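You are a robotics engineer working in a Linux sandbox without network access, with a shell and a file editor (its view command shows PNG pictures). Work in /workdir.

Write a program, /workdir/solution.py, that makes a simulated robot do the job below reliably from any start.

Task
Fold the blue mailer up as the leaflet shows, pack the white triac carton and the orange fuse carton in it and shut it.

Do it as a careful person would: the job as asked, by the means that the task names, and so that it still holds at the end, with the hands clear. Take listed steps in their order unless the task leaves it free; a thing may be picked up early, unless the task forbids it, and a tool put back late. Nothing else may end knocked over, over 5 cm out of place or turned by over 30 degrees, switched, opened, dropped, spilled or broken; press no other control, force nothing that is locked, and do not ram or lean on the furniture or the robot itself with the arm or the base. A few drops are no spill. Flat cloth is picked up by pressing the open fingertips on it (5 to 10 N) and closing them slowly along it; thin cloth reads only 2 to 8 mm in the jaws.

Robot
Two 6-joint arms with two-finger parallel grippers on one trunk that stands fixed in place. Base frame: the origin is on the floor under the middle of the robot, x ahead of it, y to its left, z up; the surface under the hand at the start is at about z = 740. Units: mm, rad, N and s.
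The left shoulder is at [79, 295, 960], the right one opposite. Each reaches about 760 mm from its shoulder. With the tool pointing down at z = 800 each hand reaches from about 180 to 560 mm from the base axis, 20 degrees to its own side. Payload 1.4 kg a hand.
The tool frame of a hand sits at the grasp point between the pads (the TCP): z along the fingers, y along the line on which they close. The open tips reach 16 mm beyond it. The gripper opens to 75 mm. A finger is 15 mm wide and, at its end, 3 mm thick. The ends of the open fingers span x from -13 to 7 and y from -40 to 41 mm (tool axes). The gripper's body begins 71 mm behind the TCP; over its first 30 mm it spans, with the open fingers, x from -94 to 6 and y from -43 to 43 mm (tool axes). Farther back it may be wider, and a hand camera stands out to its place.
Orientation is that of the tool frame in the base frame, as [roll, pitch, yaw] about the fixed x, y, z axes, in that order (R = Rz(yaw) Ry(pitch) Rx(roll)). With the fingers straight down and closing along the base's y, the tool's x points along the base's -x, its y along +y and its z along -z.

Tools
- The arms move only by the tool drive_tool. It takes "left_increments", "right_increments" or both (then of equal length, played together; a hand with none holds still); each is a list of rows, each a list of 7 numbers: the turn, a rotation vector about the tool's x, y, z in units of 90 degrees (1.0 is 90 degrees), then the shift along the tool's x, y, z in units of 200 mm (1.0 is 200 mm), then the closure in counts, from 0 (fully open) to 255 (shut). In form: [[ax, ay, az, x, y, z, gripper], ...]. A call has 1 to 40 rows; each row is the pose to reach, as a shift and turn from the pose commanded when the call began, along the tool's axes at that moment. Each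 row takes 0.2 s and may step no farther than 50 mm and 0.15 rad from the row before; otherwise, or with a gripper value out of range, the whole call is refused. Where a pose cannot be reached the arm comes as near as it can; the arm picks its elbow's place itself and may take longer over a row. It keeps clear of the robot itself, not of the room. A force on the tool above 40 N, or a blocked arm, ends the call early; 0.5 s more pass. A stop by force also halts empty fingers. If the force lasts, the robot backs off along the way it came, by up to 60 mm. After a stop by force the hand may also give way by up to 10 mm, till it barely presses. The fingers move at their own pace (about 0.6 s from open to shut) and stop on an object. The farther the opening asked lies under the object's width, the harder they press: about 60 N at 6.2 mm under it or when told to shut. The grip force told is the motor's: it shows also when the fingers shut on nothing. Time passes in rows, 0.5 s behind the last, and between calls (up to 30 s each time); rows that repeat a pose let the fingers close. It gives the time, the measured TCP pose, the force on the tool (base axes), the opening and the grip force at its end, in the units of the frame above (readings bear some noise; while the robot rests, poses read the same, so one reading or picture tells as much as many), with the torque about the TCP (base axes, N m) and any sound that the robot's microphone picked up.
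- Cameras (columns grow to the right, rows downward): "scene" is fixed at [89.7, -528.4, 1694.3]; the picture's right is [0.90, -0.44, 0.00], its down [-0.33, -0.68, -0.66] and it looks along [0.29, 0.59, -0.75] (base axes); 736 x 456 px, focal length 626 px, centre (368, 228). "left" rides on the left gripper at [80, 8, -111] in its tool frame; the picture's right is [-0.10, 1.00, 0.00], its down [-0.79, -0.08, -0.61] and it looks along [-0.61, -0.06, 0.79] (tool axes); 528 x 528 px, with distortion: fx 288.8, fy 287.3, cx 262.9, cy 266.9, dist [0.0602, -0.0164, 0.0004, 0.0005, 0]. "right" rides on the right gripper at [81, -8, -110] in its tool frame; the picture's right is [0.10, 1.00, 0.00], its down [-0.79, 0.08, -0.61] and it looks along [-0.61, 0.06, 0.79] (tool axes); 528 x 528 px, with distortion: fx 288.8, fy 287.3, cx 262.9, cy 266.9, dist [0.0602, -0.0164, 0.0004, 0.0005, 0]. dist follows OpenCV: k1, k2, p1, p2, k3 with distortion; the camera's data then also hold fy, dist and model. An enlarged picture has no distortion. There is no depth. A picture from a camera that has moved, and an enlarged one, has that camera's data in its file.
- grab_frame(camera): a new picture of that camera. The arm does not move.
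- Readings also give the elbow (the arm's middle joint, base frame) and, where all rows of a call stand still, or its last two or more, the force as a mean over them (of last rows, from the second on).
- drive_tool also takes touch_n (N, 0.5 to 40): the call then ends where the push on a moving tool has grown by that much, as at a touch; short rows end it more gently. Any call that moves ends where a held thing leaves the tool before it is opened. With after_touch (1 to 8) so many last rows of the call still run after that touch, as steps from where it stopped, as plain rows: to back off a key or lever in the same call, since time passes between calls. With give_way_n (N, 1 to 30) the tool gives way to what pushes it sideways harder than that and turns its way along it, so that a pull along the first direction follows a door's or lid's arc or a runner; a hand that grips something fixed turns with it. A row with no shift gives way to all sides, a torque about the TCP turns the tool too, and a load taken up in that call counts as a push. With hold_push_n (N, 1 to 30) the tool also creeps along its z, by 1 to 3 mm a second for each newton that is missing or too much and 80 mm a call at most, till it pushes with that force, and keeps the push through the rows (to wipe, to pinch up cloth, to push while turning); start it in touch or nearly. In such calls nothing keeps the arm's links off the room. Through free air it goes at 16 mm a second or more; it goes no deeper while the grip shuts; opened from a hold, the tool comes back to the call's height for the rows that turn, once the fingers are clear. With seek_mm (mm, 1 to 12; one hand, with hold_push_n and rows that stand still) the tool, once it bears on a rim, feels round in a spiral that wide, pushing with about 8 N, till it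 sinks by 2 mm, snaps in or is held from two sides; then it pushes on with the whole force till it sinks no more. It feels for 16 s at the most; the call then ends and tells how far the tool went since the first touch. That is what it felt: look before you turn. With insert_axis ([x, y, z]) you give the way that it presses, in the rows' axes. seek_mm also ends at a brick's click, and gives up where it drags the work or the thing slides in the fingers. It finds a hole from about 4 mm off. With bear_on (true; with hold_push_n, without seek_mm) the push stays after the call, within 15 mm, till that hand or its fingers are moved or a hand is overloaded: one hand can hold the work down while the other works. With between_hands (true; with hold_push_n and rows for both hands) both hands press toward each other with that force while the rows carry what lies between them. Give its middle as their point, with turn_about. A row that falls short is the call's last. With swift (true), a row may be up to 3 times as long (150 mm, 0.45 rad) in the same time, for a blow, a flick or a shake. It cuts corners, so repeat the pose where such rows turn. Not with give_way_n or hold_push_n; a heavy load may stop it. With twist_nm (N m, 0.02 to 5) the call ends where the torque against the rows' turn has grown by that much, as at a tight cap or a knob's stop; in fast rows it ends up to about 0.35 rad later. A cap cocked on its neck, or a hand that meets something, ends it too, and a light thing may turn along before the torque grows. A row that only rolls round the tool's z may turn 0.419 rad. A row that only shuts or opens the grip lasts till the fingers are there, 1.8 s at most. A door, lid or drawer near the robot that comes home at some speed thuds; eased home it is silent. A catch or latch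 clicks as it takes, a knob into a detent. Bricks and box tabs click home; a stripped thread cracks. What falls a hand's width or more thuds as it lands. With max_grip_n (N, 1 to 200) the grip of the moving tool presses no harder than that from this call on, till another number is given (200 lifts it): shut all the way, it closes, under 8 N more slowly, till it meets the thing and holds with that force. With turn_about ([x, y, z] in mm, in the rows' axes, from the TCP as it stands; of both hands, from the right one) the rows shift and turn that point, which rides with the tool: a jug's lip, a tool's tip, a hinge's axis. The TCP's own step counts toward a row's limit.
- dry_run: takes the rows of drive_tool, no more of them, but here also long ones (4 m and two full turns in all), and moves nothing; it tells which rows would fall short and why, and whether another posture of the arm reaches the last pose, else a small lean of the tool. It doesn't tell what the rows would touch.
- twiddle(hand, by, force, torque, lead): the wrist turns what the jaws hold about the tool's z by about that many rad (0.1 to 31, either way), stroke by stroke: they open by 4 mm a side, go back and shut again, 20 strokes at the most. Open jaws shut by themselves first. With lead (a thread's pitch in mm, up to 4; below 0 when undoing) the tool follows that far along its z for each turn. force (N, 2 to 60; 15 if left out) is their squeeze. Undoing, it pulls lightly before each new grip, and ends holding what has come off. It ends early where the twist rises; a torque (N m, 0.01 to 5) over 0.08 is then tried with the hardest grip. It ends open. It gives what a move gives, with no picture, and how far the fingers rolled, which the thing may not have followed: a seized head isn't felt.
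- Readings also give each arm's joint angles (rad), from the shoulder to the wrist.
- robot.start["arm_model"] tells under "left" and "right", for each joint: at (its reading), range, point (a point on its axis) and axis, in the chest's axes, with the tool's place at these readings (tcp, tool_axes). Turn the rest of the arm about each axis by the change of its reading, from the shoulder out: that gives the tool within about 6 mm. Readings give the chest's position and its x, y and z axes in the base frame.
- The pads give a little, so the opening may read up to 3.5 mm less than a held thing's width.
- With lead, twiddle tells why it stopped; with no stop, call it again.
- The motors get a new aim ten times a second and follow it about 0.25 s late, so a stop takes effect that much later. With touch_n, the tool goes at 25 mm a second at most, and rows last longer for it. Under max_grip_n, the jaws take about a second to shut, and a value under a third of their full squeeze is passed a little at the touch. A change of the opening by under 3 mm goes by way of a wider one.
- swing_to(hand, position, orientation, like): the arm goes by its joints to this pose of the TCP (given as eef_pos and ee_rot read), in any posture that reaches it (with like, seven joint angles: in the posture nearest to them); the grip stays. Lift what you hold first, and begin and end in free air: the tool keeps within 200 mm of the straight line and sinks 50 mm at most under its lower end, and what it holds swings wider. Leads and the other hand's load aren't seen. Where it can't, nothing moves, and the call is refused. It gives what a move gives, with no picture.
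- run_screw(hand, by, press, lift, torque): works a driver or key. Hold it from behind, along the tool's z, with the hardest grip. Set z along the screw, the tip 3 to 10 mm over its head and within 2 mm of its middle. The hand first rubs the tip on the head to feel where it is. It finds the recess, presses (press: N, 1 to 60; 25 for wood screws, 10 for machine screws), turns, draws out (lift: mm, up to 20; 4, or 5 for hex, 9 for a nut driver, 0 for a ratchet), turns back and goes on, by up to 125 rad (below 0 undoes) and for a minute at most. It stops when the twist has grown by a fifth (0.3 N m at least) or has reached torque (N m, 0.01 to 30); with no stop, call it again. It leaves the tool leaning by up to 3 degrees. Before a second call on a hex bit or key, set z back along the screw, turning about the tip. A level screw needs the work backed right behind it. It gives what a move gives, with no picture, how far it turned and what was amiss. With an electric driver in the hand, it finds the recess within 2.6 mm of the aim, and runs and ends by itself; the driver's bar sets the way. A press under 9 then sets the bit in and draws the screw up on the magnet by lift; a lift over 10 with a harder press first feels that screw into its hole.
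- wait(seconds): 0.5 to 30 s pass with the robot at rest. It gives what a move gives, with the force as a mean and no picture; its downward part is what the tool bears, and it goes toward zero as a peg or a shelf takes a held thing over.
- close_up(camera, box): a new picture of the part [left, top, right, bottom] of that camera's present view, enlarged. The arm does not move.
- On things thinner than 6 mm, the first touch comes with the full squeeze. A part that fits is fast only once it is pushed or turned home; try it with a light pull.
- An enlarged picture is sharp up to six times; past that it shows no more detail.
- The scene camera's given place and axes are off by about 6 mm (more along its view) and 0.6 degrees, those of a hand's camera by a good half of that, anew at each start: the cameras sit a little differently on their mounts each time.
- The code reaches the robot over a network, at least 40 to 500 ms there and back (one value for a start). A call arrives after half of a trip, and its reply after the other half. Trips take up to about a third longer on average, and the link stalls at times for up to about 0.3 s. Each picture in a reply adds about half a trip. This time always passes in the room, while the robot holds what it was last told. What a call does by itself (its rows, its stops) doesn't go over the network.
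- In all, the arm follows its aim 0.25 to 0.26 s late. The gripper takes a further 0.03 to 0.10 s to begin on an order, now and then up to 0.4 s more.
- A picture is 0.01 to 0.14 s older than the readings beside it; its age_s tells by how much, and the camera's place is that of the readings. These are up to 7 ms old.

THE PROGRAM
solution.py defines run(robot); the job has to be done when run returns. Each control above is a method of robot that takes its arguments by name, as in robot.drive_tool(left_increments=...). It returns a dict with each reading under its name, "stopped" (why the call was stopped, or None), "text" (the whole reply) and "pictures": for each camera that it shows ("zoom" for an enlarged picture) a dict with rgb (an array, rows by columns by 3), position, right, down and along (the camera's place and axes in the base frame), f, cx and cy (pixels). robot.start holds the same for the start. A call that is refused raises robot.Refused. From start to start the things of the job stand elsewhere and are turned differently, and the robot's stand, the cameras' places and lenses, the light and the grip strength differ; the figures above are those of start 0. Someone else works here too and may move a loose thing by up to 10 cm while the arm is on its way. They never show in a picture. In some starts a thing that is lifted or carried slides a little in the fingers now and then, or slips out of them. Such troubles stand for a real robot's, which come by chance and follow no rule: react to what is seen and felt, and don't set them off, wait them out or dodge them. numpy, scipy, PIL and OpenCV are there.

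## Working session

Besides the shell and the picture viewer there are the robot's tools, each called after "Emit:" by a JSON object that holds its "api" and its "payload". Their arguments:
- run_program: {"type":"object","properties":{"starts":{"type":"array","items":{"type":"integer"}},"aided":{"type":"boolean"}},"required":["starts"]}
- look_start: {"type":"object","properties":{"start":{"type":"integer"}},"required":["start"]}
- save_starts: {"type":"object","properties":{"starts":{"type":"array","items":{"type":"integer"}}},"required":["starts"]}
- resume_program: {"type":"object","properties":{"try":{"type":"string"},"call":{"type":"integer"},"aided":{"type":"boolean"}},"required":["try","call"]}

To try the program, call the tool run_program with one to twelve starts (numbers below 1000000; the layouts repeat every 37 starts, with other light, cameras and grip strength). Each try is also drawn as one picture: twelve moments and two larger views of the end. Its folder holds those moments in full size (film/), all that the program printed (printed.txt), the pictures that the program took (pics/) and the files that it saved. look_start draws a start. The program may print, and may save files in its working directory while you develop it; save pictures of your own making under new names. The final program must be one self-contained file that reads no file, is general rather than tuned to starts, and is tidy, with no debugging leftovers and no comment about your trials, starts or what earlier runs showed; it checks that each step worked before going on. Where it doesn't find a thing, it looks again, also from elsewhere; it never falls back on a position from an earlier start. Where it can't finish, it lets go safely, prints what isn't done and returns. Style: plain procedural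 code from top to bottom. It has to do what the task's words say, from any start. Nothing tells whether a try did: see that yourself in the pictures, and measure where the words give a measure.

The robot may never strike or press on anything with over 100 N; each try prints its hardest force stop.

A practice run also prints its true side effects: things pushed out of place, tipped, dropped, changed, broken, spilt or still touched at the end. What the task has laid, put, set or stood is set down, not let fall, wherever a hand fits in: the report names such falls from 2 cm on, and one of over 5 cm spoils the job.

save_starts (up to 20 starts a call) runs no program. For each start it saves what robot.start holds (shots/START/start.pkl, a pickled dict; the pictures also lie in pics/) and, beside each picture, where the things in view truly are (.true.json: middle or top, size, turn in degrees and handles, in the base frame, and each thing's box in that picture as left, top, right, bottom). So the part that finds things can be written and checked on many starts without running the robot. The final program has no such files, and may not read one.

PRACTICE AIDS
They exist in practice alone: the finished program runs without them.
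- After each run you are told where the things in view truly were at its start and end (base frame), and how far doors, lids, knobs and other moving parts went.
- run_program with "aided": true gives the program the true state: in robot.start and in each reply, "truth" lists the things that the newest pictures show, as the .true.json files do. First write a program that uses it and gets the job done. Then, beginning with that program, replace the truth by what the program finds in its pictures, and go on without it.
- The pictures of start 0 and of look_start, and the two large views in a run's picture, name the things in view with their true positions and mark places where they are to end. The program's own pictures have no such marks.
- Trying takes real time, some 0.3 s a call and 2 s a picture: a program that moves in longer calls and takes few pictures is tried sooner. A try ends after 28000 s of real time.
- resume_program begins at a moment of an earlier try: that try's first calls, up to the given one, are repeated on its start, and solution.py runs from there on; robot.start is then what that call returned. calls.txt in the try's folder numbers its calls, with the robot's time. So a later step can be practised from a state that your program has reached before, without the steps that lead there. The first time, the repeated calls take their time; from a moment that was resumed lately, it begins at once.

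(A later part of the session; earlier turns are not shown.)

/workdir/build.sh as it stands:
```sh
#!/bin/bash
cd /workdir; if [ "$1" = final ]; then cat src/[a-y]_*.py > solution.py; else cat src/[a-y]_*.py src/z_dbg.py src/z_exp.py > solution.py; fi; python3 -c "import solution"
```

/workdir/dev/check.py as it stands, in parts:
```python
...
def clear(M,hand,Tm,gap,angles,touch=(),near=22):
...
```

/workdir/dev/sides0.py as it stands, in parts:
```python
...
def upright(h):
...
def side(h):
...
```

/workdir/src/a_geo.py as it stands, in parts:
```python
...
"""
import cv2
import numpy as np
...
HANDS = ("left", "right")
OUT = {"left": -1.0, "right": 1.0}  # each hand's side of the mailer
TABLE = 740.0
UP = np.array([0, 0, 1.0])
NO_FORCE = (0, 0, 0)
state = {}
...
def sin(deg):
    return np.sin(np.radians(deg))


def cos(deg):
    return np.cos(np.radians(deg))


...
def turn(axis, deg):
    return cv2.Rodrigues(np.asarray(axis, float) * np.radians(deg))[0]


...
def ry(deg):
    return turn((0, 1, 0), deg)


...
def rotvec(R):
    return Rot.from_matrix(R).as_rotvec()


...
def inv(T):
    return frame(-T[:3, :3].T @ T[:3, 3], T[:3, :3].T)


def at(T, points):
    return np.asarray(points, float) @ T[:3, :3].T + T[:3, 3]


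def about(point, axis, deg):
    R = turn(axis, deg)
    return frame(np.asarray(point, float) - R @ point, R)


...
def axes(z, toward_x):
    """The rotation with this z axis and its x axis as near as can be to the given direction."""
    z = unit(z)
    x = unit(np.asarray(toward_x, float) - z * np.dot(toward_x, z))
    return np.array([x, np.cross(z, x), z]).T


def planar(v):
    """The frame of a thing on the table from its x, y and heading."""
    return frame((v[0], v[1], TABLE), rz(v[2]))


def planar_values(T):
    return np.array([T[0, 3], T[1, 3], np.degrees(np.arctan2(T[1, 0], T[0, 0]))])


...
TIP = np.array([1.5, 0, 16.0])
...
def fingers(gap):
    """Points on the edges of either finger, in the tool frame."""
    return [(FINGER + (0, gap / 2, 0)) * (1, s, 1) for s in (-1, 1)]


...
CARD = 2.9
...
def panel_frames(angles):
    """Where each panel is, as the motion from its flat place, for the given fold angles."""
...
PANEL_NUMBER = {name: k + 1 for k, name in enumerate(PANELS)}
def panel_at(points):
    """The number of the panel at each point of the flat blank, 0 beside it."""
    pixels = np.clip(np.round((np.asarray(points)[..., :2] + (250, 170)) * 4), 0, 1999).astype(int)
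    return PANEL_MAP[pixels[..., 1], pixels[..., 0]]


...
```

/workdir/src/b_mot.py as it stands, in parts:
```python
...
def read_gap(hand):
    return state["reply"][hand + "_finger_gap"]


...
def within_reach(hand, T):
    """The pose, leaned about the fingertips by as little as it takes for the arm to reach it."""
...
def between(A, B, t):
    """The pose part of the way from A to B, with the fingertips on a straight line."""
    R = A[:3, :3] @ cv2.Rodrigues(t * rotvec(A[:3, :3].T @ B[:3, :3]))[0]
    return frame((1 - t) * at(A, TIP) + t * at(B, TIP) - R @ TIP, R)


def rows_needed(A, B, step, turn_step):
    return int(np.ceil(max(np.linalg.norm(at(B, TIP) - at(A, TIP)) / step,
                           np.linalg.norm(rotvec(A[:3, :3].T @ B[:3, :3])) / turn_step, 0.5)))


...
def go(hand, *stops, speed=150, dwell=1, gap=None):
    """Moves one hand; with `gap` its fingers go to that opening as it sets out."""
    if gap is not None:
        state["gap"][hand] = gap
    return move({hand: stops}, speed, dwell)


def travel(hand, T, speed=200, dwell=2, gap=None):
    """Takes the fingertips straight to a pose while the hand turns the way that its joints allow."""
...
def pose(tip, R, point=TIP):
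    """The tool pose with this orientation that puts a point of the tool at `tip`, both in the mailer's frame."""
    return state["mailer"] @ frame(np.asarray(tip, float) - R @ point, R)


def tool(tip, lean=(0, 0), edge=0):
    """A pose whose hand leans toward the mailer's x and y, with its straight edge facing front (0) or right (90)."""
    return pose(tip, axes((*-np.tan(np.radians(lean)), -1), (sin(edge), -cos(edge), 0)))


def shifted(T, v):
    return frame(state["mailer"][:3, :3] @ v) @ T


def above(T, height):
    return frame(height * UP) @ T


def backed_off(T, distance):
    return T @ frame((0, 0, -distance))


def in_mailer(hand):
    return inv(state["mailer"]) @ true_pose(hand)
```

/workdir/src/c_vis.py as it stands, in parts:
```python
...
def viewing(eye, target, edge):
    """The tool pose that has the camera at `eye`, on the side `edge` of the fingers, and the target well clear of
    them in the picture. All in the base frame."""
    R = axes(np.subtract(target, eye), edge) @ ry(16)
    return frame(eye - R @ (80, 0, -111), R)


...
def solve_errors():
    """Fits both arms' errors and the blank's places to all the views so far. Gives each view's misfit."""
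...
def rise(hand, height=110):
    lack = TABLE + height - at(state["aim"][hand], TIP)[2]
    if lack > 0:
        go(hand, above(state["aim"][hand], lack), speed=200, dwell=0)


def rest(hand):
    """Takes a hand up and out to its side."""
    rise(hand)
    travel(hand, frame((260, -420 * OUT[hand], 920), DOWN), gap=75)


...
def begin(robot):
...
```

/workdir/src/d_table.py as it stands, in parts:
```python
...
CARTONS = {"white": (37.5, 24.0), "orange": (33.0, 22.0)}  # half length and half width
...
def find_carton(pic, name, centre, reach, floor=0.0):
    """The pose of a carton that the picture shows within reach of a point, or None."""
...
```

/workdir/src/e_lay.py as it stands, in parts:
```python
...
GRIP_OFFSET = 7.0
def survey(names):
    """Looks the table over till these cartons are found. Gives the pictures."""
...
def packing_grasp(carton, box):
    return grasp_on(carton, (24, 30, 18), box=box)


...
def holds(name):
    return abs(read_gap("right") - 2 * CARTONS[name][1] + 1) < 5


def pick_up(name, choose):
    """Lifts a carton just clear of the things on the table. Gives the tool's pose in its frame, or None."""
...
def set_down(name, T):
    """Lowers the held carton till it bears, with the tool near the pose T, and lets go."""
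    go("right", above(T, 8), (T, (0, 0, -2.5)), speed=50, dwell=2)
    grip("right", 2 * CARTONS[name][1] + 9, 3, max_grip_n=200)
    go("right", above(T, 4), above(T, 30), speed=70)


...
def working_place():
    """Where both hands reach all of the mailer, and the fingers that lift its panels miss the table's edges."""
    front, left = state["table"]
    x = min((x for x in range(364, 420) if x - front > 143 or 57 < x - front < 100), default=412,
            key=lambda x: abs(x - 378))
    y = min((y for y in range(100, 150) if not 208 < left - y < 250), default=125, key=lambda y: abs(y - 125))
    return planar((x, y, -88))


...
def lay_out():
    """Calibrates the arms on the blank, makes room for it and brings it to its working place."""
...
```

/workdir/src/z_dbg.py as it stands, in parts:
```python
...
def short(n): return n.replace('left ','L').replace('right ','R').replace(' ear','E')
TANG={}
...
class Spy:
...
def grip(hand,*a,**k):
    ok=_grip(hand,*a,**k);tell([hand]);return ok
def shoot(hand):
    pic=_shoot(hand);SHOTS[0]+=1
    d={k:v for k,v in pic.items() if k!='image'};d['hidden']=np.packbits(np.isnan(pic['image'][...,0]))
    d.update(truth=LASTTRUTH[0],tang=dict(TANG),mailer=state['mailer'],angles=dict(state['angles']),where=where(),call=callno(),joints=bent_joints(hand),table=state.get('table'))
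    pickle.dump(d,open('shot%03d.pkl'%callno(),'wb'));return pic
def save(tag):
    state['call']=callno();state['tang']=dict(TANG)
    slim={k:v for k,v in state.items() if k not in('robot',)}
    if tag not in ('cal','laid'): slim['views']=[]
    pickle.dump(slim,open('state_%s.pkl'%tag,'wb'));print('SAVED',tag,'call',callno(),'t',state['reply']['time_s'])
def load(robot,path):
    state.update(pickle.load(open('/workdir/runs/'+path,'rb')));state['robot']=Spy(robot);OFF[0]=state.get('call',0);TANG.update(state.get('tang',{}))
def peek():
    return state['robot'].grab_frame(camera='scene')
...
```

View /tmp/m1.png

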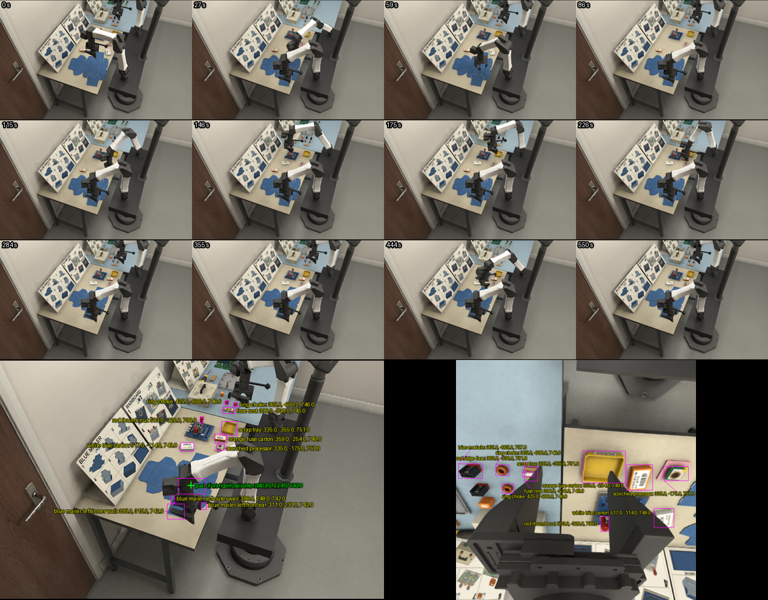

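```bash
cd /workdir && grep -n -A12 "def resync" dev/dbg.py dev/cal0.py | cut -c1-220 | head -20; cat > src/g_fold.py <<'E'


# ------------------------------------------------------------------------------------------------ finger work
def other(hand):
    return HANDS[hand == "left"]


def slanted(inward, edge, roll, tilt, yaw=0):
    """Fingers down with their straight edge facing `edge`; then the hand rolls that way and tilts away from `inward`."""
    x = np.multiply(edge, cos(yaw)) - np.multiply(inward, sin(yaw))
    return turn(np.cross(-UP, inward), tilt) @ axes(-UP, x) @ ry(-roll)


def fingertip(R, side, gap, x=TIP[0]):
    """The tool point at the tip of the finger that lies on the given side."""
    return np.array([x, np.sign(R[:, 1] @ side) * gap / 2, TIP[2]])


def along_panel(F, toward, side, slant):
    """Fingers on either face of a panel, pointing `toward` but coming in from `side` (axes of the flat blank)."""
    a, b = F[:3, :2] @ toward, F[:3, :2] @ side
    return axes(a * cos(slant) - b * sin(slant), b * cos(slant) + a * sin(slant))


def against(name, angles, spot, lean, edge, force=0, clear=0):
    """The pose and force with which the shut fingers, their tips at a spot of the blank, bear on a panel's outside."""
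    F = panel_frames(angles)[name]
    T = tool(at(F, (*spot, 0)), lean, edge)
    points = at(inv(state["mailer"] @ F) @ T, np.vstack(fingers(0)))
    depth = points[panel_at(points) == PANEL_NUMBER[name], 2].max()
    return shifted(T, -F[:3, 2] * (depth + clear)), force * F[:3, 2]


def crease(angle):
    """The moment (N m) with which a long crease resists being folded for the first time."""
    return np.interp(angle, [0, 24, 32, 55, 180], [0, 0.51, 0.51, 0.146, 0.11])


def pinching(hand):
    return abs(read_gap(hand) - 2.2) < 1.3


def pause(seconds):
    state["reply"] = state["robot"].wait(seconds=seconds)


def press_down(hand, T, force, *way_in):
    go(hand, *way_in, gap=0)
    go(hand, (T, (0, 0, -2)), (T, (0, 0, -force)), speed=40)


def draw_back(hand, *shifts):
    T = state["aim"][hand]
    go(hand, above(T, 2), *(shifted(T, shift) for shift in shifts))


def scoop(hand, spot, inward, edge):
    """Works one fingertip under the rim of a flat panel and lifts it a little."""
    inward = np.array(inward, float)

    def stop(ahead, height, roll, tilt, push=0, down=0, yaw=6):
        R = slanted(inward, edge, roll, tilt, yaw)
        return pose((*spot, height) + ahead * inward, R, fingertip(R, -inward, 60, -4)), push * inward - down * UP

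    travel(hand, stop(-20, 60, 27, 15)[0], dwell=0, gap=60)
    go(hand, stop(-12, 8, -3, 10))
    go(hand, stop(-10, 0, -3, 10, 0, 1.5), stop(-3, 0, -3, 10, 1.5, 1.5), stop(1, 0, -3, 10, 3.5, 1.5), speed=20)
    go(hand, stop(1, 11, -3, 10, 3.5), speed=40)
    go(hand, stop(1, 12, 27, 16, 3.5), stop(2, 13, 27, 35, 3.5, yaw=0), speed=60)
    go(hand, stop(14, 16, 27, 35, 1, yaw=0), speed=40)


# ------------------------------------------------------------------------------------------------ front and back wall
def fold_front():
    """Lifts floor and front wall about the back crease, pinches the wall and folds it up as the floor comes down.
    Then creases it well beyond upright, so that it stays. Leaves the left hand holding the floor."""
    inward, edge, x = (0, 1, 0), (1, 0, 0), 62

    def wall(floor, front):
        return about((0, 56.5, CARD / 2), (1, 0, 0), -floor) @ panel_frames({"front": front})["front"]

    def lifting(floor):
        tilt, depth = np.interp(floor, [35, 55], [35, 28]), np.interp(floor, [42, 56], [17, 28])
        R = slanted(inward, edge, np.interp(floor, [36, 56], [27, 48]), tilt)
        tip = at(wall(floor, 4), (x, -117.6, 0)) + depth * np.array([0, sin(tilt), -cos(tilt)])
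        return (pose(tip, R, fingertip(R, (0, -1, 0), 60, -4)),
                np.array([0, sin(floor), cos(floor)]) * crease(floor) / 0.174 + (0, 0.5, 0))

    def folding(floor, front, down=None):
        down = crease(front) / 0.113 / cos(floor) + 0.5 if down is None else down
        return pose(at(wall(floor, front), (x, -89.6, CARD / 2)), slanted(inward, edge, 48, 90 - floor - front)), -down * UP

    T = tool((-45, 90, CARD + 1), (-30, 0), -75)
    travel("left", above(T, 70), dwell=0, gap=0)
    press_down("left", T, 25, above(T, 12))
    scoop("right", (x, -117.6), inward, edge)
    go("right", *map(lifting, (12, 18, 24, 30, 36, 42, 48, 56)), speed=70)
    go("right", folding(62, 8, 0), speed=40, dwell=4, gap=0)
    if not pinching("right"):
        return False
    go("right", *(folding(70 - a, a) for a in (14, 22, 30, 38, 46)), speed=70)
    draw_back("left", (0, 0, 30))
    go("left", tool((-75, 50, 70), (-35, 5), -85))
    go("right", *(folding(70 - a, a) for a in (54, 62, 70)), folding(0, 80, 2), speed=70)
    measure([shoot("left")], {"front": 80, "back": 25})
    T = tool((-66, 30, CARD + 1), (-40, 6), -85)
    press_down("left", T, 25, above(T, 30), above(T, 12))
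    peak = aim = 147
    go("right", *(folding(0, a, 0.5) for a in (100, 115, 130)), folding(0, peak, 3), speed=70)
    for down in (5, 7):
        across = in_mailer("right")[:3, 1]
        aim += peak - np.degrees(np.arctan2(abs(across[1]), -abs(across[2])))
        go("right", folding(0, aim, down), speed=40, dwell=5)
    pause(25)
    go("right", *(folding(0, a, 0.5) for a in (130, 115, 100, 90)), speed=70)
    grip("right", 40)
    T = backed_off(state["aim"]["right"], 50)
    go("right", T, above(T, 40))
    T = tool((-66, 30, CARD + 1), (-40, -20), -84)
    go("left", (state["aim"]["left"], (0, 0, -12)), (T, (0, 0, -12)), (T, (0, 0, -25)), speed=80)
    look("right", {"front": 87, "back": 25})
    return True


def fold_back():
    """Raises back wall and lid by the lid's wing, then pinches the wing and creases the wall well beyond upright."""
    def raising(back, lid, gap=50, force=1.3, drop=0):
        F = panel_frames({"back": back, "lid": lid})["lid"]
        dip, slant = np.interp(back, [25, 70], [28, 0]), np.interp(back, [25, 70], [8, 32])
        z = F[:3, :3] @ (-cos(slant) * cos(dip), -sin(slant) * cos(dip), -sin(dip))
        return pose(at(F, (134.2, 184, -drop)), axes(z, np.cross(F[:3, 2], z)), (-8, -gap / 2, -12)), force * F[:3, 2]

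    T = raising(25, 0, drop=8)[0]
    travel("right", tool((190, 60, 110), (45, -10), 10), dwell=0, gap=50)
    go("right", shifted(T, (45, 0, 12)))
    go("right", T, speed=80)
    go("right", *(raising(a, 7) for a in (30, 38, 46, 55, 64, 72)), speed=70)
    go("right", raising(72, 8, 3), speed=40, dwell=4, gap=0)
    if not pinching("right"):
        return False
    hold = inv(state["mailer"] @ panel_frames({"back": 72, "lid": 8})["lid"]) @ state["aim"]["right"]

    def creasing(back, lid=None, down=None):
        angles = {"back": back, "right wing": np.interp(back, [105, 140], [0, -13]),
                  "lid": np.interp(back, [90, 120, 140, 158], [8, 4, -2, -15]) if lid is None else lid}
        down = np.interp(back, [75, 110, 140, 158], [2.5, 3, 4.5, 9]) if down is None else down
        return state["mailer"] @ panel_frames(angles)["right wing"] @ hold, -down * UP

    go("right", creasing(72), speed=70)
    T = state["aim"]["left"]
    go("left", above(T, 3), backed_off(above(T, 10), 90), tool((-200, -30, 120), (-30, -10), -60))
    go("right", *map(creasing, (84, 92, 100, 110, 120, 130, 140, 150, 158)), speed=90)
    T, force = creasing(158)
    go("right", (above(T, -28), force), speed=40, dwell=8)
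    pause(25)
    go("right", *(creasing(a, 0, 2) for a in (138, 130, 120, 110, 100, 94)), creasing(91, 0, 0), speed=90)
    grip("right", 40)
    go("right", backed_off(state["aim"]["right"], 60))
    look("right", {"back": 87})
    return True


# ------------------------------------------------------------------------------------------------ ears and side walls
def hold_floor(hand):
    s = OUT[hand]
    T = tool((62 * s, 22, CARD + 1), (40 * s, -18), 84 * s)
    travel(hand, shifted(T, (90 * s, -28, 90)), dwell=0, gap=0)
    press_down(hand, T, 25, shifted(T, (35 * s, -14, 45)), backed_off(T, 12))


def leave_floor(hand):
    draw_back(hand, (35 * OUT[hand], -14, 45), (100 * OUT[hand], -28, 90))


def fold_ear(hand, wall):
    """Pushes an ear round from outside, well beyond square."""
    s, name, back = OUT[hand], "%s %s ear" % (hand, wall), wall == "back"

    def stop(angle, force=0, clear=0):
        def by(*ends):
            return np.interp(angle, [100, 142], ends)

        return against(name, {wall: 88, name: angle}, (130 * s, 78.5 if back else -78.5),
                       (s * by(38, 44), -(by(22, 36) if back else by(21, 19))), -s * by(62, 65 if back else 52), force, clear)

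    T = stop(-18, clear=10)[0]
    travel(hand, shifted(T, (50 * s, 0, 25)), dwell=0, gap=0)
    go(hand, T)
    go(hand, *(stop(a, np.interp(a, [-5, 15, 30, 50, 70], [1, 2.5, 3, 2, 1.5]))
               for a in (-5, 15, 30, 50, 70, 90, 110, 125, 138, 148)), speed=80, dwell=15)
    go(hand, *map(stop, (125, 110, 95, 80)), stop(80, clear=12), speed=120)
    go(hand, shifted(state["aim"][hand], (35 * s, 0, 45)))


def square_walls():
    """Nudges front and back wall upright, which sets their ears flat on the floor."""
    def front(angle, force=0, clear=0):
        return against("front", {"front": angle}, (70, -103), (38, -22), -62, force, clear)

    def back(angle, force=0, clear=0):
        return against("right wing", {"back": angle}, (118, 180), (50, 8), 0, force, clear)

    T = front(76, clear=8)[0]
    go("right", shifted(T, (20, 0, 40)), T)
    go("right", front(97, 0.7), speed=60, dwell=3)
    go("right", front(86, clear=12), shifted(T, (70, 0, 40)))
    T = back(76, clear=10)[0]
    go("right", tool((180, 20, 120), (50, 0)), shifted(T, (50, 0, 10)), T)
    go("right", back(96, 0.3), speed=70, dwell=3)
    go("right", back(85, clear=10), shifted(T, (60, 0, 10)), tool((200, 0, 110), (30, -10)))


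def astride(hand, tilt=0, roll=33):
    """The orientation with a finger on either side of the hand's side wall."""
    return slanted((-OUT[hand], 0, 0), (0, -1, 0), roll, tilt)


def fold_side(hand):
    """Raises a side wall, rolls its top and inner wall over the ears, and wipes the tabs down into their slots.
    Ends gripping the finished wall."""
    s = OUT[hand]
    outward = np.array([s, 0, 0])

    def inner_wall(outer, top, inner):
        return panel_frames({hand + " outer": outer, hand + " top": top, hand + " inner": inner})[hand + " inner"]

    def raising(outer, bend, tilt, force, gap):
        F, R, dip = inner_wall(outer, bend, bend), astride(hand, tilt, 30), max(outer + 2 * bend, 90 - tilt)
        tip = at(F, (220.2 * s, 0, 0)) - 17 * (cos(dip) * outward + sin(dip) * UP)
        return pose(tip, R, fingertip(R, outward, gap)), force * F[:3, 2], gap

    def inner_finger(x, z, gap, tilt, force=(0, 0)):
        R = astride(hand, tilt)
        return pose((x * s, 0, z), R, fingertip(R, -outward, gap)), force[0] * outward + force[1] * UP, gap

    def rolling(outer, top, inner, tilt, force, gap=66):
        F = inner_wall(outer, top, inner)
        x, _, z = at(F, (206.2 * s, 0, -1.8))
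        return inner_finger(x * s, z, gap, tilt, (force * F[0, 2] * s, force * F[2, 2]))

    scoop(hand, (220.2 * s, 0), -outward, (0, -1, 0))
    go(hand, raising(12, 5, 35, 1.5, 60), raising(22, 9, 35, 2.5, 60), raising(32, 9, 35, 2.5, 50),
       raising(45, 5, 32, 1.2, 40), raising(60, 4, 22, 1, 30), raising(75, 4, 12, 1, 30), raising(88, 4, 8, 1.5, 30), speed=70)
    go(hand, inner_finger(100, 105, 24, 15), inner_finger(125, 92, 24, 25), inner_finger(150, 72, 24, 35))
    T = backed_off(state["aim"][hand], 45)
    go(hand, T, shifted(T, 50 * outward), inner_finger(200, 72, 30, 35))
    shoot(hand)
    go(hand, rolling(45, 2, 2, 45, 0.5, 30), rolling(60, 4, 4, 40, 1, 40), rolling(75, 4, 4, 32, 1, 55),
       rolling(88, 4, 4, 25, 1.5), speed=90)
    go(hand, rolling(90, 12, 10, 15, 3), rolling(90, 24, 18, 15, 5.5), speed=50)
    go(hand, rolling(90, 36, 18, 10, 5), rolling(90, 50, 10, 5, 3), rolling(90, 64, 8, 0, 2.5),
       rolling(90, 80, 8, -4, 2.5), speed=50)
    for x, z, gap, tilt, force in ((43, 52, 62, -3, (1, -4)), (46, 40, 54, 0, (0, -3)), (58, 30, 40, 0, (0, -1.5)),
                                   (70, 26, 28, 0, (0, -1)), (80, 26, 16, 0, (0, -1))):
        go(hand, inner_finger(x, z, gap, tilt, force), speed=40)
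    T = pose((90 * s, 3, 28), astride(hand))
    go(hand, (T, NO_FORCE, 14), speed=40)
    grip(hand, 0, 6, max_grip_n=10)
    for force in (10, 18, 26):
        go(hand, (T, (0, 0, -force)), speed=40)
    go(hand, above(T, -12), speed=60)
    grip(hand, 0, 3, max_grip_n=200)


def leave_side(hand):
    T = state["aim"][hand]
    go(hand, T, speed=60)
    grip(hand, 26, 3)
    T = shifted(T, (0, -15, TABLE + 95 - T[2, 3]))
    go(hand, T, shifted(T, (100 * OUT[hand], 0, 15)))


def fold_box():
    require(fold_front(), "the front wall is not folded")
    require(fold_back(), "the back wall is not folded")
    save("walls")
    hold_floor("left")
    for hand in ("right", "left"):
        for wall in ("back", "front"):
            fold_ear(hand, wall)
        if hand == "right":
            square_walls()
        look(hand, {hand + " front ear": 85, hand + " back ear": 85})
        save("ears" + hand)
        fold_side(hand)
        if hand == "right":
            leave_floor("left")
            look("left", {"right outer": 90, "right top": 85, "right inner": 95})
            save("side")
    for hand in HANDS:
        leave_side(hand)
    for hand in HANDS:
        look(hand, {"left outer": 90, "left top": 85, "left inner": 95})
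        stand_by(hand)
E
cat > src/f_box.py <<'E'


# ------------------------------------------------------------------------------------------------ seeing the box
def require(condition, complaint):
    if not condition:
        raise RuntimeError(complaint)


def stand_by(hand):
    """Takes a hand to where it waits, up and out beside the box."""
    travel(hand, tool((220 * OUT[hand], -20, 130), (25 * OUT[hand], -15), 20 * OUT[hand]), dwell=0)


def measure(pics, expected):
    pass


def look(hand, expected):
    s = OUT[hand]
    M = state["mailer"]
    rise(hand)
    travel(hand, viewing(at(M, (230 * s, -100, 250)), at(M, (25 * s, 15, 45)), M[:3, :3] @ (s, -0.6, 0)), gap=75)
    measure([shoot(hand)], expected)
    stand_by(hand)
E
cat > src/h_shut.py <<'E'


# ------------------------------------------------------------------------------------------------ packing
PACKED_AT = {"white": (-32, 4, CARD), "orange": (32, 4, CARD)}


def carry_in(name):
    """Picks a carton up, lifts it over the side wall and sets it down in the box."""
    if pick_up(name, lambda carton: packing_grasp(carton, state["mailer"])) is None:
        return
    x, y, z = PACKED_AT[name]
    T = tool((x, y - GRIP_OFFSET, z + 7), (0, -30))
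    travel("right", shifted(T, (190 - x, -12, 40)), speed=120, dwell=0)
    if holds(name):
        go("right", shifted(T, (150 - x, -12, 76)), shifted(T, (0, -12, 76)), shifted(T, (0, -3, 40)), speed=120)
        set_down(name, T)
        go("right", shifted(T, (0, -15, 85)), shifted(T, (60, -30, 110)))
    grip("right", 75, max_grip_n=200)


def cartons_inside():
    """Looks into the box. Gives the cartons that lie flat on its floor."""
    M, inside = state["mailer"], []
    travel("right", viewing(at(M, (20, -105, 270)), at(M, (0, 5, 20)), M[:3, :3] @ (1, -0.6, 0)), gap=75)
    pic = shoot("right")
    for name in CARTONS:
        T = find_carton(pic, name, M[:2, 3], 70, CARD)
        if T is not None and np.all(np.abs(at(inv(M), T[:3, 3])[:2]) < (70, 40)):
            state["cartons"][name] = above(T, CARD)
            inside.append(name)
    stand_by("right")
    return inside


def pack():
    rest("left")
    for name in CARTONS:
        survey([name])
        carry_in(name)
        print(cartons_inside())
    look("left", {})


# ------------------------------------------------------------------------------------------------ wings, flap and lid
def hold_front(hand):
    s, F = OUT[hand], panel_frames({"front": 87})["front"]
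    T = pose(at(F, (27 * s, -85, CARD / 2)), along_panel(F, (0, 1), (s, 0), 47))
    travel(hand, shifted(T, (90 * s, 0, 70)), dwell=0, gap=26)
    go(hand, shifted(T, (20 * s, 0, 50)))
    go(hand, T, speed=90)
    grip(hand, 0, 3)
    go(hand, (T, (0, 0, -10)), speed=40)


def leave_front(hand):
    go(hand, state["aim"][hand], speed=60)
    grip(hand, 26, 3)
    draw_back(hand, (20 * OUT[hand], 0, 50), (130 * OUT[hand], 10, 80))


def hold_top(hand):
    s = OUT[hand]
    T = tool((89.5 * s, 0, 64), (36 * s, -10))
    travel(hand, shifted(T, (50 * s, -10, 50)), dwell=0, gap=0)
    press_down(hand, T, 16, above(T, 10))


def leave_top(hand):
    draw_back(hand, (80 * OUT[hand], -10, 60))


def pinch_and_turn(hand, name, spot, slant, peak, lid_give):
    """Pinches a panel that hangs on the upright lid and breaks its crease."""
    def stop(angle):
        F = panel_frames({"back": 88, "lid": np.interp(angle, [0, 27, 60], [0, lid_give, 0]), name: angle})[name]
        return pose(at(F, (*spot, CARD / 2)), along_panel(F, (0, -1), (OUT[hand], 0), slant))

    travel(hand, shifted(backed_off(stop(0), 70), (0, -15, 0)), dwell=0, gap=40)
    go(hand, backed_off(stop(0), 50))
    go(hand, stop(0), speed=90)
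    grip(hand, 0, 3)
    go(hand, *map(stop, (10, 20, 27)), speed=80)
    go(hand, *map(stop, np.linspace(38, peak, 5)), speed=80, dwell=3)
    go(hand, *map(stop, np.linspace(peak, 42, 4)[1:]), speed=120)
    grip(hand, 30, 3)
    go(hand, backed_off(state["aim"][hand], 45))


def sweeping(hand, name, spot, slant, tilt, angle, force=0, clear=0, behind=9, give=0):
    """One fingertip on the outside of a panel that hangs on the lid, and the other finger behind the lid."""
    angles = {"back": 87 + min(give, 4), "lid": max(give - 4, 0), name: angle}
    frames = panel_frames(angles)
    R = along_panel(panel_frames({**angles, name: tilt})[name], (0, -1), (OUT[hand], 0), slant)
    tip = at(frames[name], (*spot, -clear - 1.8 * (angle < 90)))
    gap = max(at(inv(frames["lid"]), tip)[2] + behind, 0)
    return pose(tip, R, fingertip(R, frames["lid"][:3, 2], gap)), force * frames[name][:3, 2], gap


def sweep(hand, stop, start, peak, give):
    """Pushes a panel of the lid on from where it rests; the lid gives way forward by up to `give` meanwhile."""
    def pushing(angle):
        return stop(angle, 2, give=give * np.interp(angle, [45, 70, 90, 115], [1, 0.8, 0.5, 0]))

    T, _, gap = stop(start - 8, clear=10)
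    go(hand, (backed_off(T, 45), NO_FORCE, gap), T)
    go(hand, stop(start, 1, give=give / 2), pushing(start + 5), pushing(start + 15), speed=70)
    go(hand, pushing(76), pushing(90), speed=70)
    go(hand, *map(pushing, np.linspace(90, peak, 4)[1:]), speed=70)


def fold_wing(hand):
    """Breaks a wing's crease, then squeezes the wing against the lid, so that it comes to rest square."""
    s, name = OUT[hand], hand + " wing"
    stop = partial(sweeping, hand, name, (121 * s, 176), 62, 10)
    pinch_and_turn(hand, name, (106 * s, 176), 45, 75, 0)
    sweep(hand, stop, 40, 135, 0)
    go(hand, stop(156, behind=0), speed=50, dwell=15)
    go(hand, *map(stop, (135, 115, 100, 85)), stop(80, clear=12), speed=90)
    go(hand, shifted(state["aim"][hand], (25 * s, 0, 0)), tool((170 * s, 0, 150), (45 * s, -15), 70 * s))


def lid_in_fingers():
    """The lid angle that the left hand's fingertips allow, how far along the lid they are, the flap's angle, and how
    far down the flap the other fingertip is."""
    T = in_mailer("left")
    on_flap, on_lid = sorted((at(T, (4, s * read_gap("left") / 2, TIP[2]))[1:] - (55.5, 63.3) for s in (-1, 1)),
                             key=lambda point: point[0])
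    along = np.linalg.norm(on_lid)
    lid = np.degrees(np.arctan2(-on_lid[0], on_lid[1]) + np.arcsin(CARD / 2 / along))
    way = on_flap - 110 * np.array([-sin(lid), cos(lid)])
    down = np.linalg.norm(way)
    return lid, along, np.degrees(np.arctan2(-way[0], way[1]) + np.arcsin(min(CARD / 2 / down, 1))) % 360 - lid, down


def shut_lid():
    """The left hand folds the flap, and brings the lid down with the flap held under it, so that the flap goes in
    behind the front wall. Then it lets the flap go and presses the lid home."""
    tucked = 118

    def stop(lid, lean, flap, force, extra=0.0, along=None, gap=None):
        frames = panel_frames({"back": min(91, 87 + lid), "lid": max(lid - 4, 0), "flap": flap})
        inside = frames["lid"][:3, 2]
        R = along_panel(panel_frames({"back": 90, "lid": lean})["lid"], (0, -1), (-1, 0), 35)
        if along is None:
            across, on_flap = R[:, 1] * np.sign(R[:, 1] @ inside), at(frames["flap"], (-26, 265.4, 0))
            gap = at(inv(frames["lid"]), on_flap)[2] / (across @ inside)
            tip, gap = on_flap - gap * across, gap + extra
        else:
            tip = at(frames["lid"], (-26, 118.4 + along, 0))
        return pose(tip, R, fingertip(R, -inside, gap, 4)), force * inside, gap

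    travel("left", tool((-130, 20, 250), (-35, -10), -70), dwell=0)
    pinch_and_turn("left", "flap", (-46, 250), 42, 80, 10)
    sweep("left", partial(sweeping, "left", "flap", (-26, 265), 35, 0), 42, 116, 19)
    extra = 0.0
    for aim, lean, force in ((4, -5, 0), (14, 3, 1.5), (24, 12, 2.5), (34, 21, 2.5), (44, 30, 1.5), (54, 38, 1.2),
                             (61, 43, 1.2), (66, 47, 1.2), (71, 50, 1.2)):
        for _ in range(3):
            go("left", stop(aim, lean, tucked, force, extra), speed=50)
            lid, along, flap, down = lid_in_fingers()
            extra += np.radians(flap - tucked) * down / 2
            if abs(flap - tucked) < 6:
                break
        if lid > 67:
            break
    last = partial(stop, along=along, gap=60)
    go("left", last(73, 25, 104, 1.5, gap=36), last(74, 10, 101, 1.5, gap=44), last(75, 8, 101, 1.5), speed=50)
    for aim, force in ((84, 3), (93, 4), (93, 10)):
        go("left", last(aim, 8, 90, force), speed=50)
    pause(5)
    go("left", last(93, 8, 90, 0), last(88, 8, 90, 0), speed=40)
    go("left", above(state["aim"]["left"], 60), speed=60)


def close_box():
    for hand in ("right", "left"):
        hold_front(other(hand))
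        fold_wing(hand)
        leave_front(other(hand))
        look(hand, {hand + " wing": 88})
        stand_by(other(hand))
        save("wing" + hand)
    hold_top("right")
    shut_lid()
    leave_top("right")
    stand_by("right")
    for hand in HANDS:
        look(hand, {"lid": 90, "flap": 90})
E
sed -i 's/^import cv2$/from functools import partial\n\nimport cv2/' src/a_geo.py
cat >> src/z_dbg.py <<'E'
def measure(pics,expected):
    state['angles'].update(expected)
    if 'blue mailer' not in [t['name'] for t in LASTTRUTH[0]]: peek()
    state['mailer']=state['offset']@planar(TANG['blue mailer'][[0,1,3]])
def mark_offset():
    peek();state['offset']=state['mailer']@inv(planar(TANG['blue mailer'][[0,1,3]]))
E
sed -i "s/table=state.get('table'))/table=state.get('table'),offset=state.get('offset'))/" src/z_dbg.py
cat > src/z_exp.py <<'E'
def run(robot):
    begin(Spy(robot));t=time.process_time();VERBOSE[0]=('press_along',)
    lay_out();mark_offset()
    print(state.get('table'),planar_values(state['mailer']),[planar_values(T) for T in state['places']],solve_errors().max(),'cpu',time.process_time()-t)
    save('laid');VERBOSE[0]=True
    try:
        fold_box();save('box');pack();save('packed');close_box()
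    finally: peek();print(' '.join('%s=%.0f'%(short(k),v) for k,v in sorted(TANG.items()) if np.ndim(v)==0),'\n'+' '*1500)
E
./build.sh
```

```text
dev/dbg.py:46:def resync():
dev/dbg.py-47-    r=state['robot'].grab_frame(camera='scene');t=truth('blue mailer',r)
dev/dbg.py-48-    state['mailer']=state['truth shift']@planar([*t['centre'][:2],t['yaw']]);print('  mailer',t['centre'],t['yaw'],t['tilt'])
dev/dbg.py-49-def sd(a): return np.sin(np.radians(a))
dev/dbg.py-50-def cd(a): return np.cos(np.radians(a))
dev/dbg.py-51-def expect(T,**a): return T
dev/dbg.py-52-def now(**a): pass
dev/dbg.py-53-def touching(h,*p): pass
dev/dbg.py-54-def peek(h='scene'):
dev/dbg.py-55-    r=state['robot'].grab_frame(camera=h);t=truth('blue mailer',r);a=angles(r);w=t and (t['centre'],t['yaw'],t['tilt'])
dev/dbg.py-56-    if a or (w and w!=TRU.get('place')): print('      ',a,w if w!=TRU.get('place') else '')
dev/dbg.py-57-    TRU['place']=w or TRU.get('place')
```

```bash
cd /workdir && cat > dev/dry2.py <<'E'
import os;os.environ['OMP_NUM_THREADS']=os.environ['OPENBLAS_NUM_THREADS']='1'
import sys,pickle,glob
C={};exec(open('/workdir/dev/check.py').read(),C)
exec(''.join(open(f).read() for f in sorted(glob.glob('/workdir/src/[a-y]_*.py'))))
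np.set_printoptions(precision=0,suppress=True,linewidth=170)
REC={};FREE=('travel','rise','look','stand_by','carry_in','set_down','cartons_inside','draw_back','rest','look_at')
def chain():
    f=sys._getframe(2);out=[]
    while f and f.f_code.co_name not in('dry','<module>'): out.append((f.f_code.co_name,f.f_lineno));f=f.f_back
    return [o for o in out if o[0] not in('go','move')]
def move(paths,speed=150,dwell=1):
    ch=chain();free=ch[0][0] in FREE;tag=' '.join(n for n,l in ch[2::-1])+' '+''.join(h[0] for h in paths)+(':%d'%ch[0][1])+' '+str(len(state['angles']))
    rows={}
    for h,stops in paths.items():
        T=state['aim'][h];rows[h]=[]
        for s in stops:
            G0=s[0] if isinstance(s,tuple) else s;G=within_reach(h,G0);n=rows_needed(T,G,25,0.2)
            lean=np.degrees(np.linalg.norm(rotvec((inv(G)@G0)[:3,:3])))
            if lean>3 and not(ch[0][0]=='travel' and s is not stops[-1]): REC.setdefault(tag,{})['lean']=-lean
            if isinstance(s,tuple) and len(s)>2: state['gap'][h]=s[2]
            rows[h]+=[between(T,G,(i+1)/n) for i in range(n)];T=G
    for k in range(max(map(len,rows.values()))):
        ps=[];R=REC.setdefault(tag,{})
        for h in HANDS:
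            if h in rows: state['aim'][h]=rows[h][min(k,len(rows[h])-1)]
            o,p,q=C['clear'](state['mailer'],h,inv(state['mailer'])@state['aim'][h],round(state['gap'][h]),state['angles'] if free else {},());ps.append(p)
            if h in rows:
                for n,v in o.items():
                    if n=='joint': v+=4
                    if free and (n.split('-')[0]!='finger' or ch[0][0] not in('draw_back','set_down')) or n=='joint' or 'guard' in n: R[n]=min(R.get(n,99),v)
        R['arms']=min(R.get('arms',99),C['apart'](*ps)+4)
    return True
def grip(h,gap,*a,**k): state['gap'][h]=gap
def true_pose(h): return state['aim'][h]
def read_gap(h): return state['gap'][h]
def pinching(h): return True
def holds(n): state['gap']['right']=48;return True
def shoot(h): return None
def pause(s): pass
def save(t): pass
def measure(pics,expected): state['angles'].update(expected)
def find_carton(pic,name,*a): return state['cartons'][name]
def dry(fn,place,limit=7):
    class R: pass
    r=R();r.start=pickle.load(open('/workdir/shots/0/start.pkl','rb'));begin(r);state['mailer']=planar(place);REC.clear()
    state['cartons']={'white':planar((517,-114,22)),'orange':planar((359,-254,9))}
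    fn()
    for t,R in REC.items():
        bad=sorted((v,k) for k,v in R.items() if v<limit)
        if bad: print(t,'|',' '.join('%s %.0f'%(k,v) for v,k in bad[:3]))
def whole():
    rest('left');rest('right');fold_box();pack();close_box()
if __name__=='__main__':
    for p in eval(sys.argv[1]): print(p);dry(whole,p)
E
time python3 dev/dry2.py "[(378,125,-88)]"
```

```text
(378, 125, -88)Traceback (most recent call last):
  File "/workdir/dev/dry2.py", line 54, in <module>
    for p in eval(sys.argv[1]): print(p);dry(whole,p)
                                         ~~~^^^^^^^^^
  File "/workdir/dev/dry2.py", line 45, in dry
    r=R();r.start=pickle.load(open('/workdir/shots/0/start.pkl','rb'));begin(r);state['mailer']=planar(place);REC.clear()
                                                                       ~~~~~^^^
  File "<string>", line 728, in begin
  File "/workdir/dev/dry2.py", line 34, in true_pose
    def true_pose(h): return state['aim'][h]
                             ~~~~~^^^^^^^
KeyError: 'aim'

real	0m0.395s
user	0m0.354s
sys	0m0.035s
```

```bash
cd /workdir && sed -i "s/^def true_pose(h): return state\['aim'\]\[h\]/_tp=true_pose\ndef true_pose(h): return state['aim'][h] if 'aim' in state else _tp(h)/; s/'rb'));begin(r)/'rb'));state.clear();begin(r)/" dev/dry2.py && time python3 dev/dry2.py "[(378,125,-88)]"
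```

```text
(378, 125, -88)
[]
[]
pack cartons_inside travel r:424 12 | lean -24
real	0m2.735s
user	0m2.685s
sys	0m0.048s
```

```bash
cd /workdir && python3 - <<'E'
s=open('src/f_box.py').read()
s=s[:s.index('def look(hand')]+'''def view_box(hand, out=230):
    """A picture of the box from above the hand's side of it."""
    s, M = OUT[hand], state["mailer"]
    rise(hand)
    travel(hand, viewing(at(M, (out * s, -95, 255)), at(M, (20 * s, 15, 40)), M[:3, :3] @ (s, -0.6, 0)), gap=75)
    pic = shoot(hand)
    stand_by(hand)
    return pic


def look(hand, expected):
    measure([view_box(hand)], expected)
'''
open('src/f_box.py','w').write(s)
s=open('src/h_shut.py').read()
s=s.replace('''    M, inside = state["mailer"], []
    travel("right", viewing(at(M, (20, -105, 270)), at(M, (0, 5, 20)), M[:3, :3] @ (1, -0.6, 0)), gap=75)
    pic = shoot("right")
''','''    M, inside, pic = state["mailer"], [], view_box("right", 150)
''').replace('''            inside.append(name)
    stand_by("right")
''','''            inside.append(name)
''')
open('src/h_shut.py','w').write(s)
E
python3 dev/dry2.py "[(378,125,-88),(371,130,-90.5),(371,120,-85.5),(400,130,-85.5),(400,120,-90.5),(415,130,-88),(415,120,-90.5)]" | grep -v '^\[\]'; ./build.sh
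```

```text
(378, 125, -88)
(371, 130, -90.5)
fold_box fold_front scoop r:1186 0 | rails-guard 3
close_box leave_front draw_back l:1171 12 | joint 7
whole close_box shut_lid l:1567 14 | lean -4
(371, 120, -85.5)
fold_box fold_front scoop r:1186 0 | rails-guard 6
(400, 130, -85.5)
whole fold_box fold_front r:1226 2 | lean -8
whole fold_box fold_front r:1230 2 | lean -8
whole fold_box square_walls r:1325 2 | lean -8
whole fold_box square_walls r:1327 2 | lean -6
(400, 120, -90.5)
(415, 130, -88)
whole fold_box fold_front r:1226 2 | lean -8
whole fold_box fold_front r:1230 2 | lean -8
whole fold_box square_walls r:1325 2 | lean -6
whole fold_box square_walls r:1327 2 | lean -6
(415, 120, -90.5)
whole fold_box fold_front r:1226 2 | lean -4
whole fold_box fold_front r:1230 2 | lean -4
shut_lid pinch_and_turn travel l:424 14 | lean -4
close_box shut_lid sweep l:1513 14 | lean -4
```

```bash
cd /workdir && python3 - <<'E'
s=open('src/e_lay.py').read()
s=s.replace('''default=125, key=lambda y: abs(y - 125))''','''default=120,
            key=lambda y: abs(y - 124 + (x - 378) / 4))''')
open('src/e_lay.py','w').write(s)
E
./build.sh
```

```text
(no output)
```

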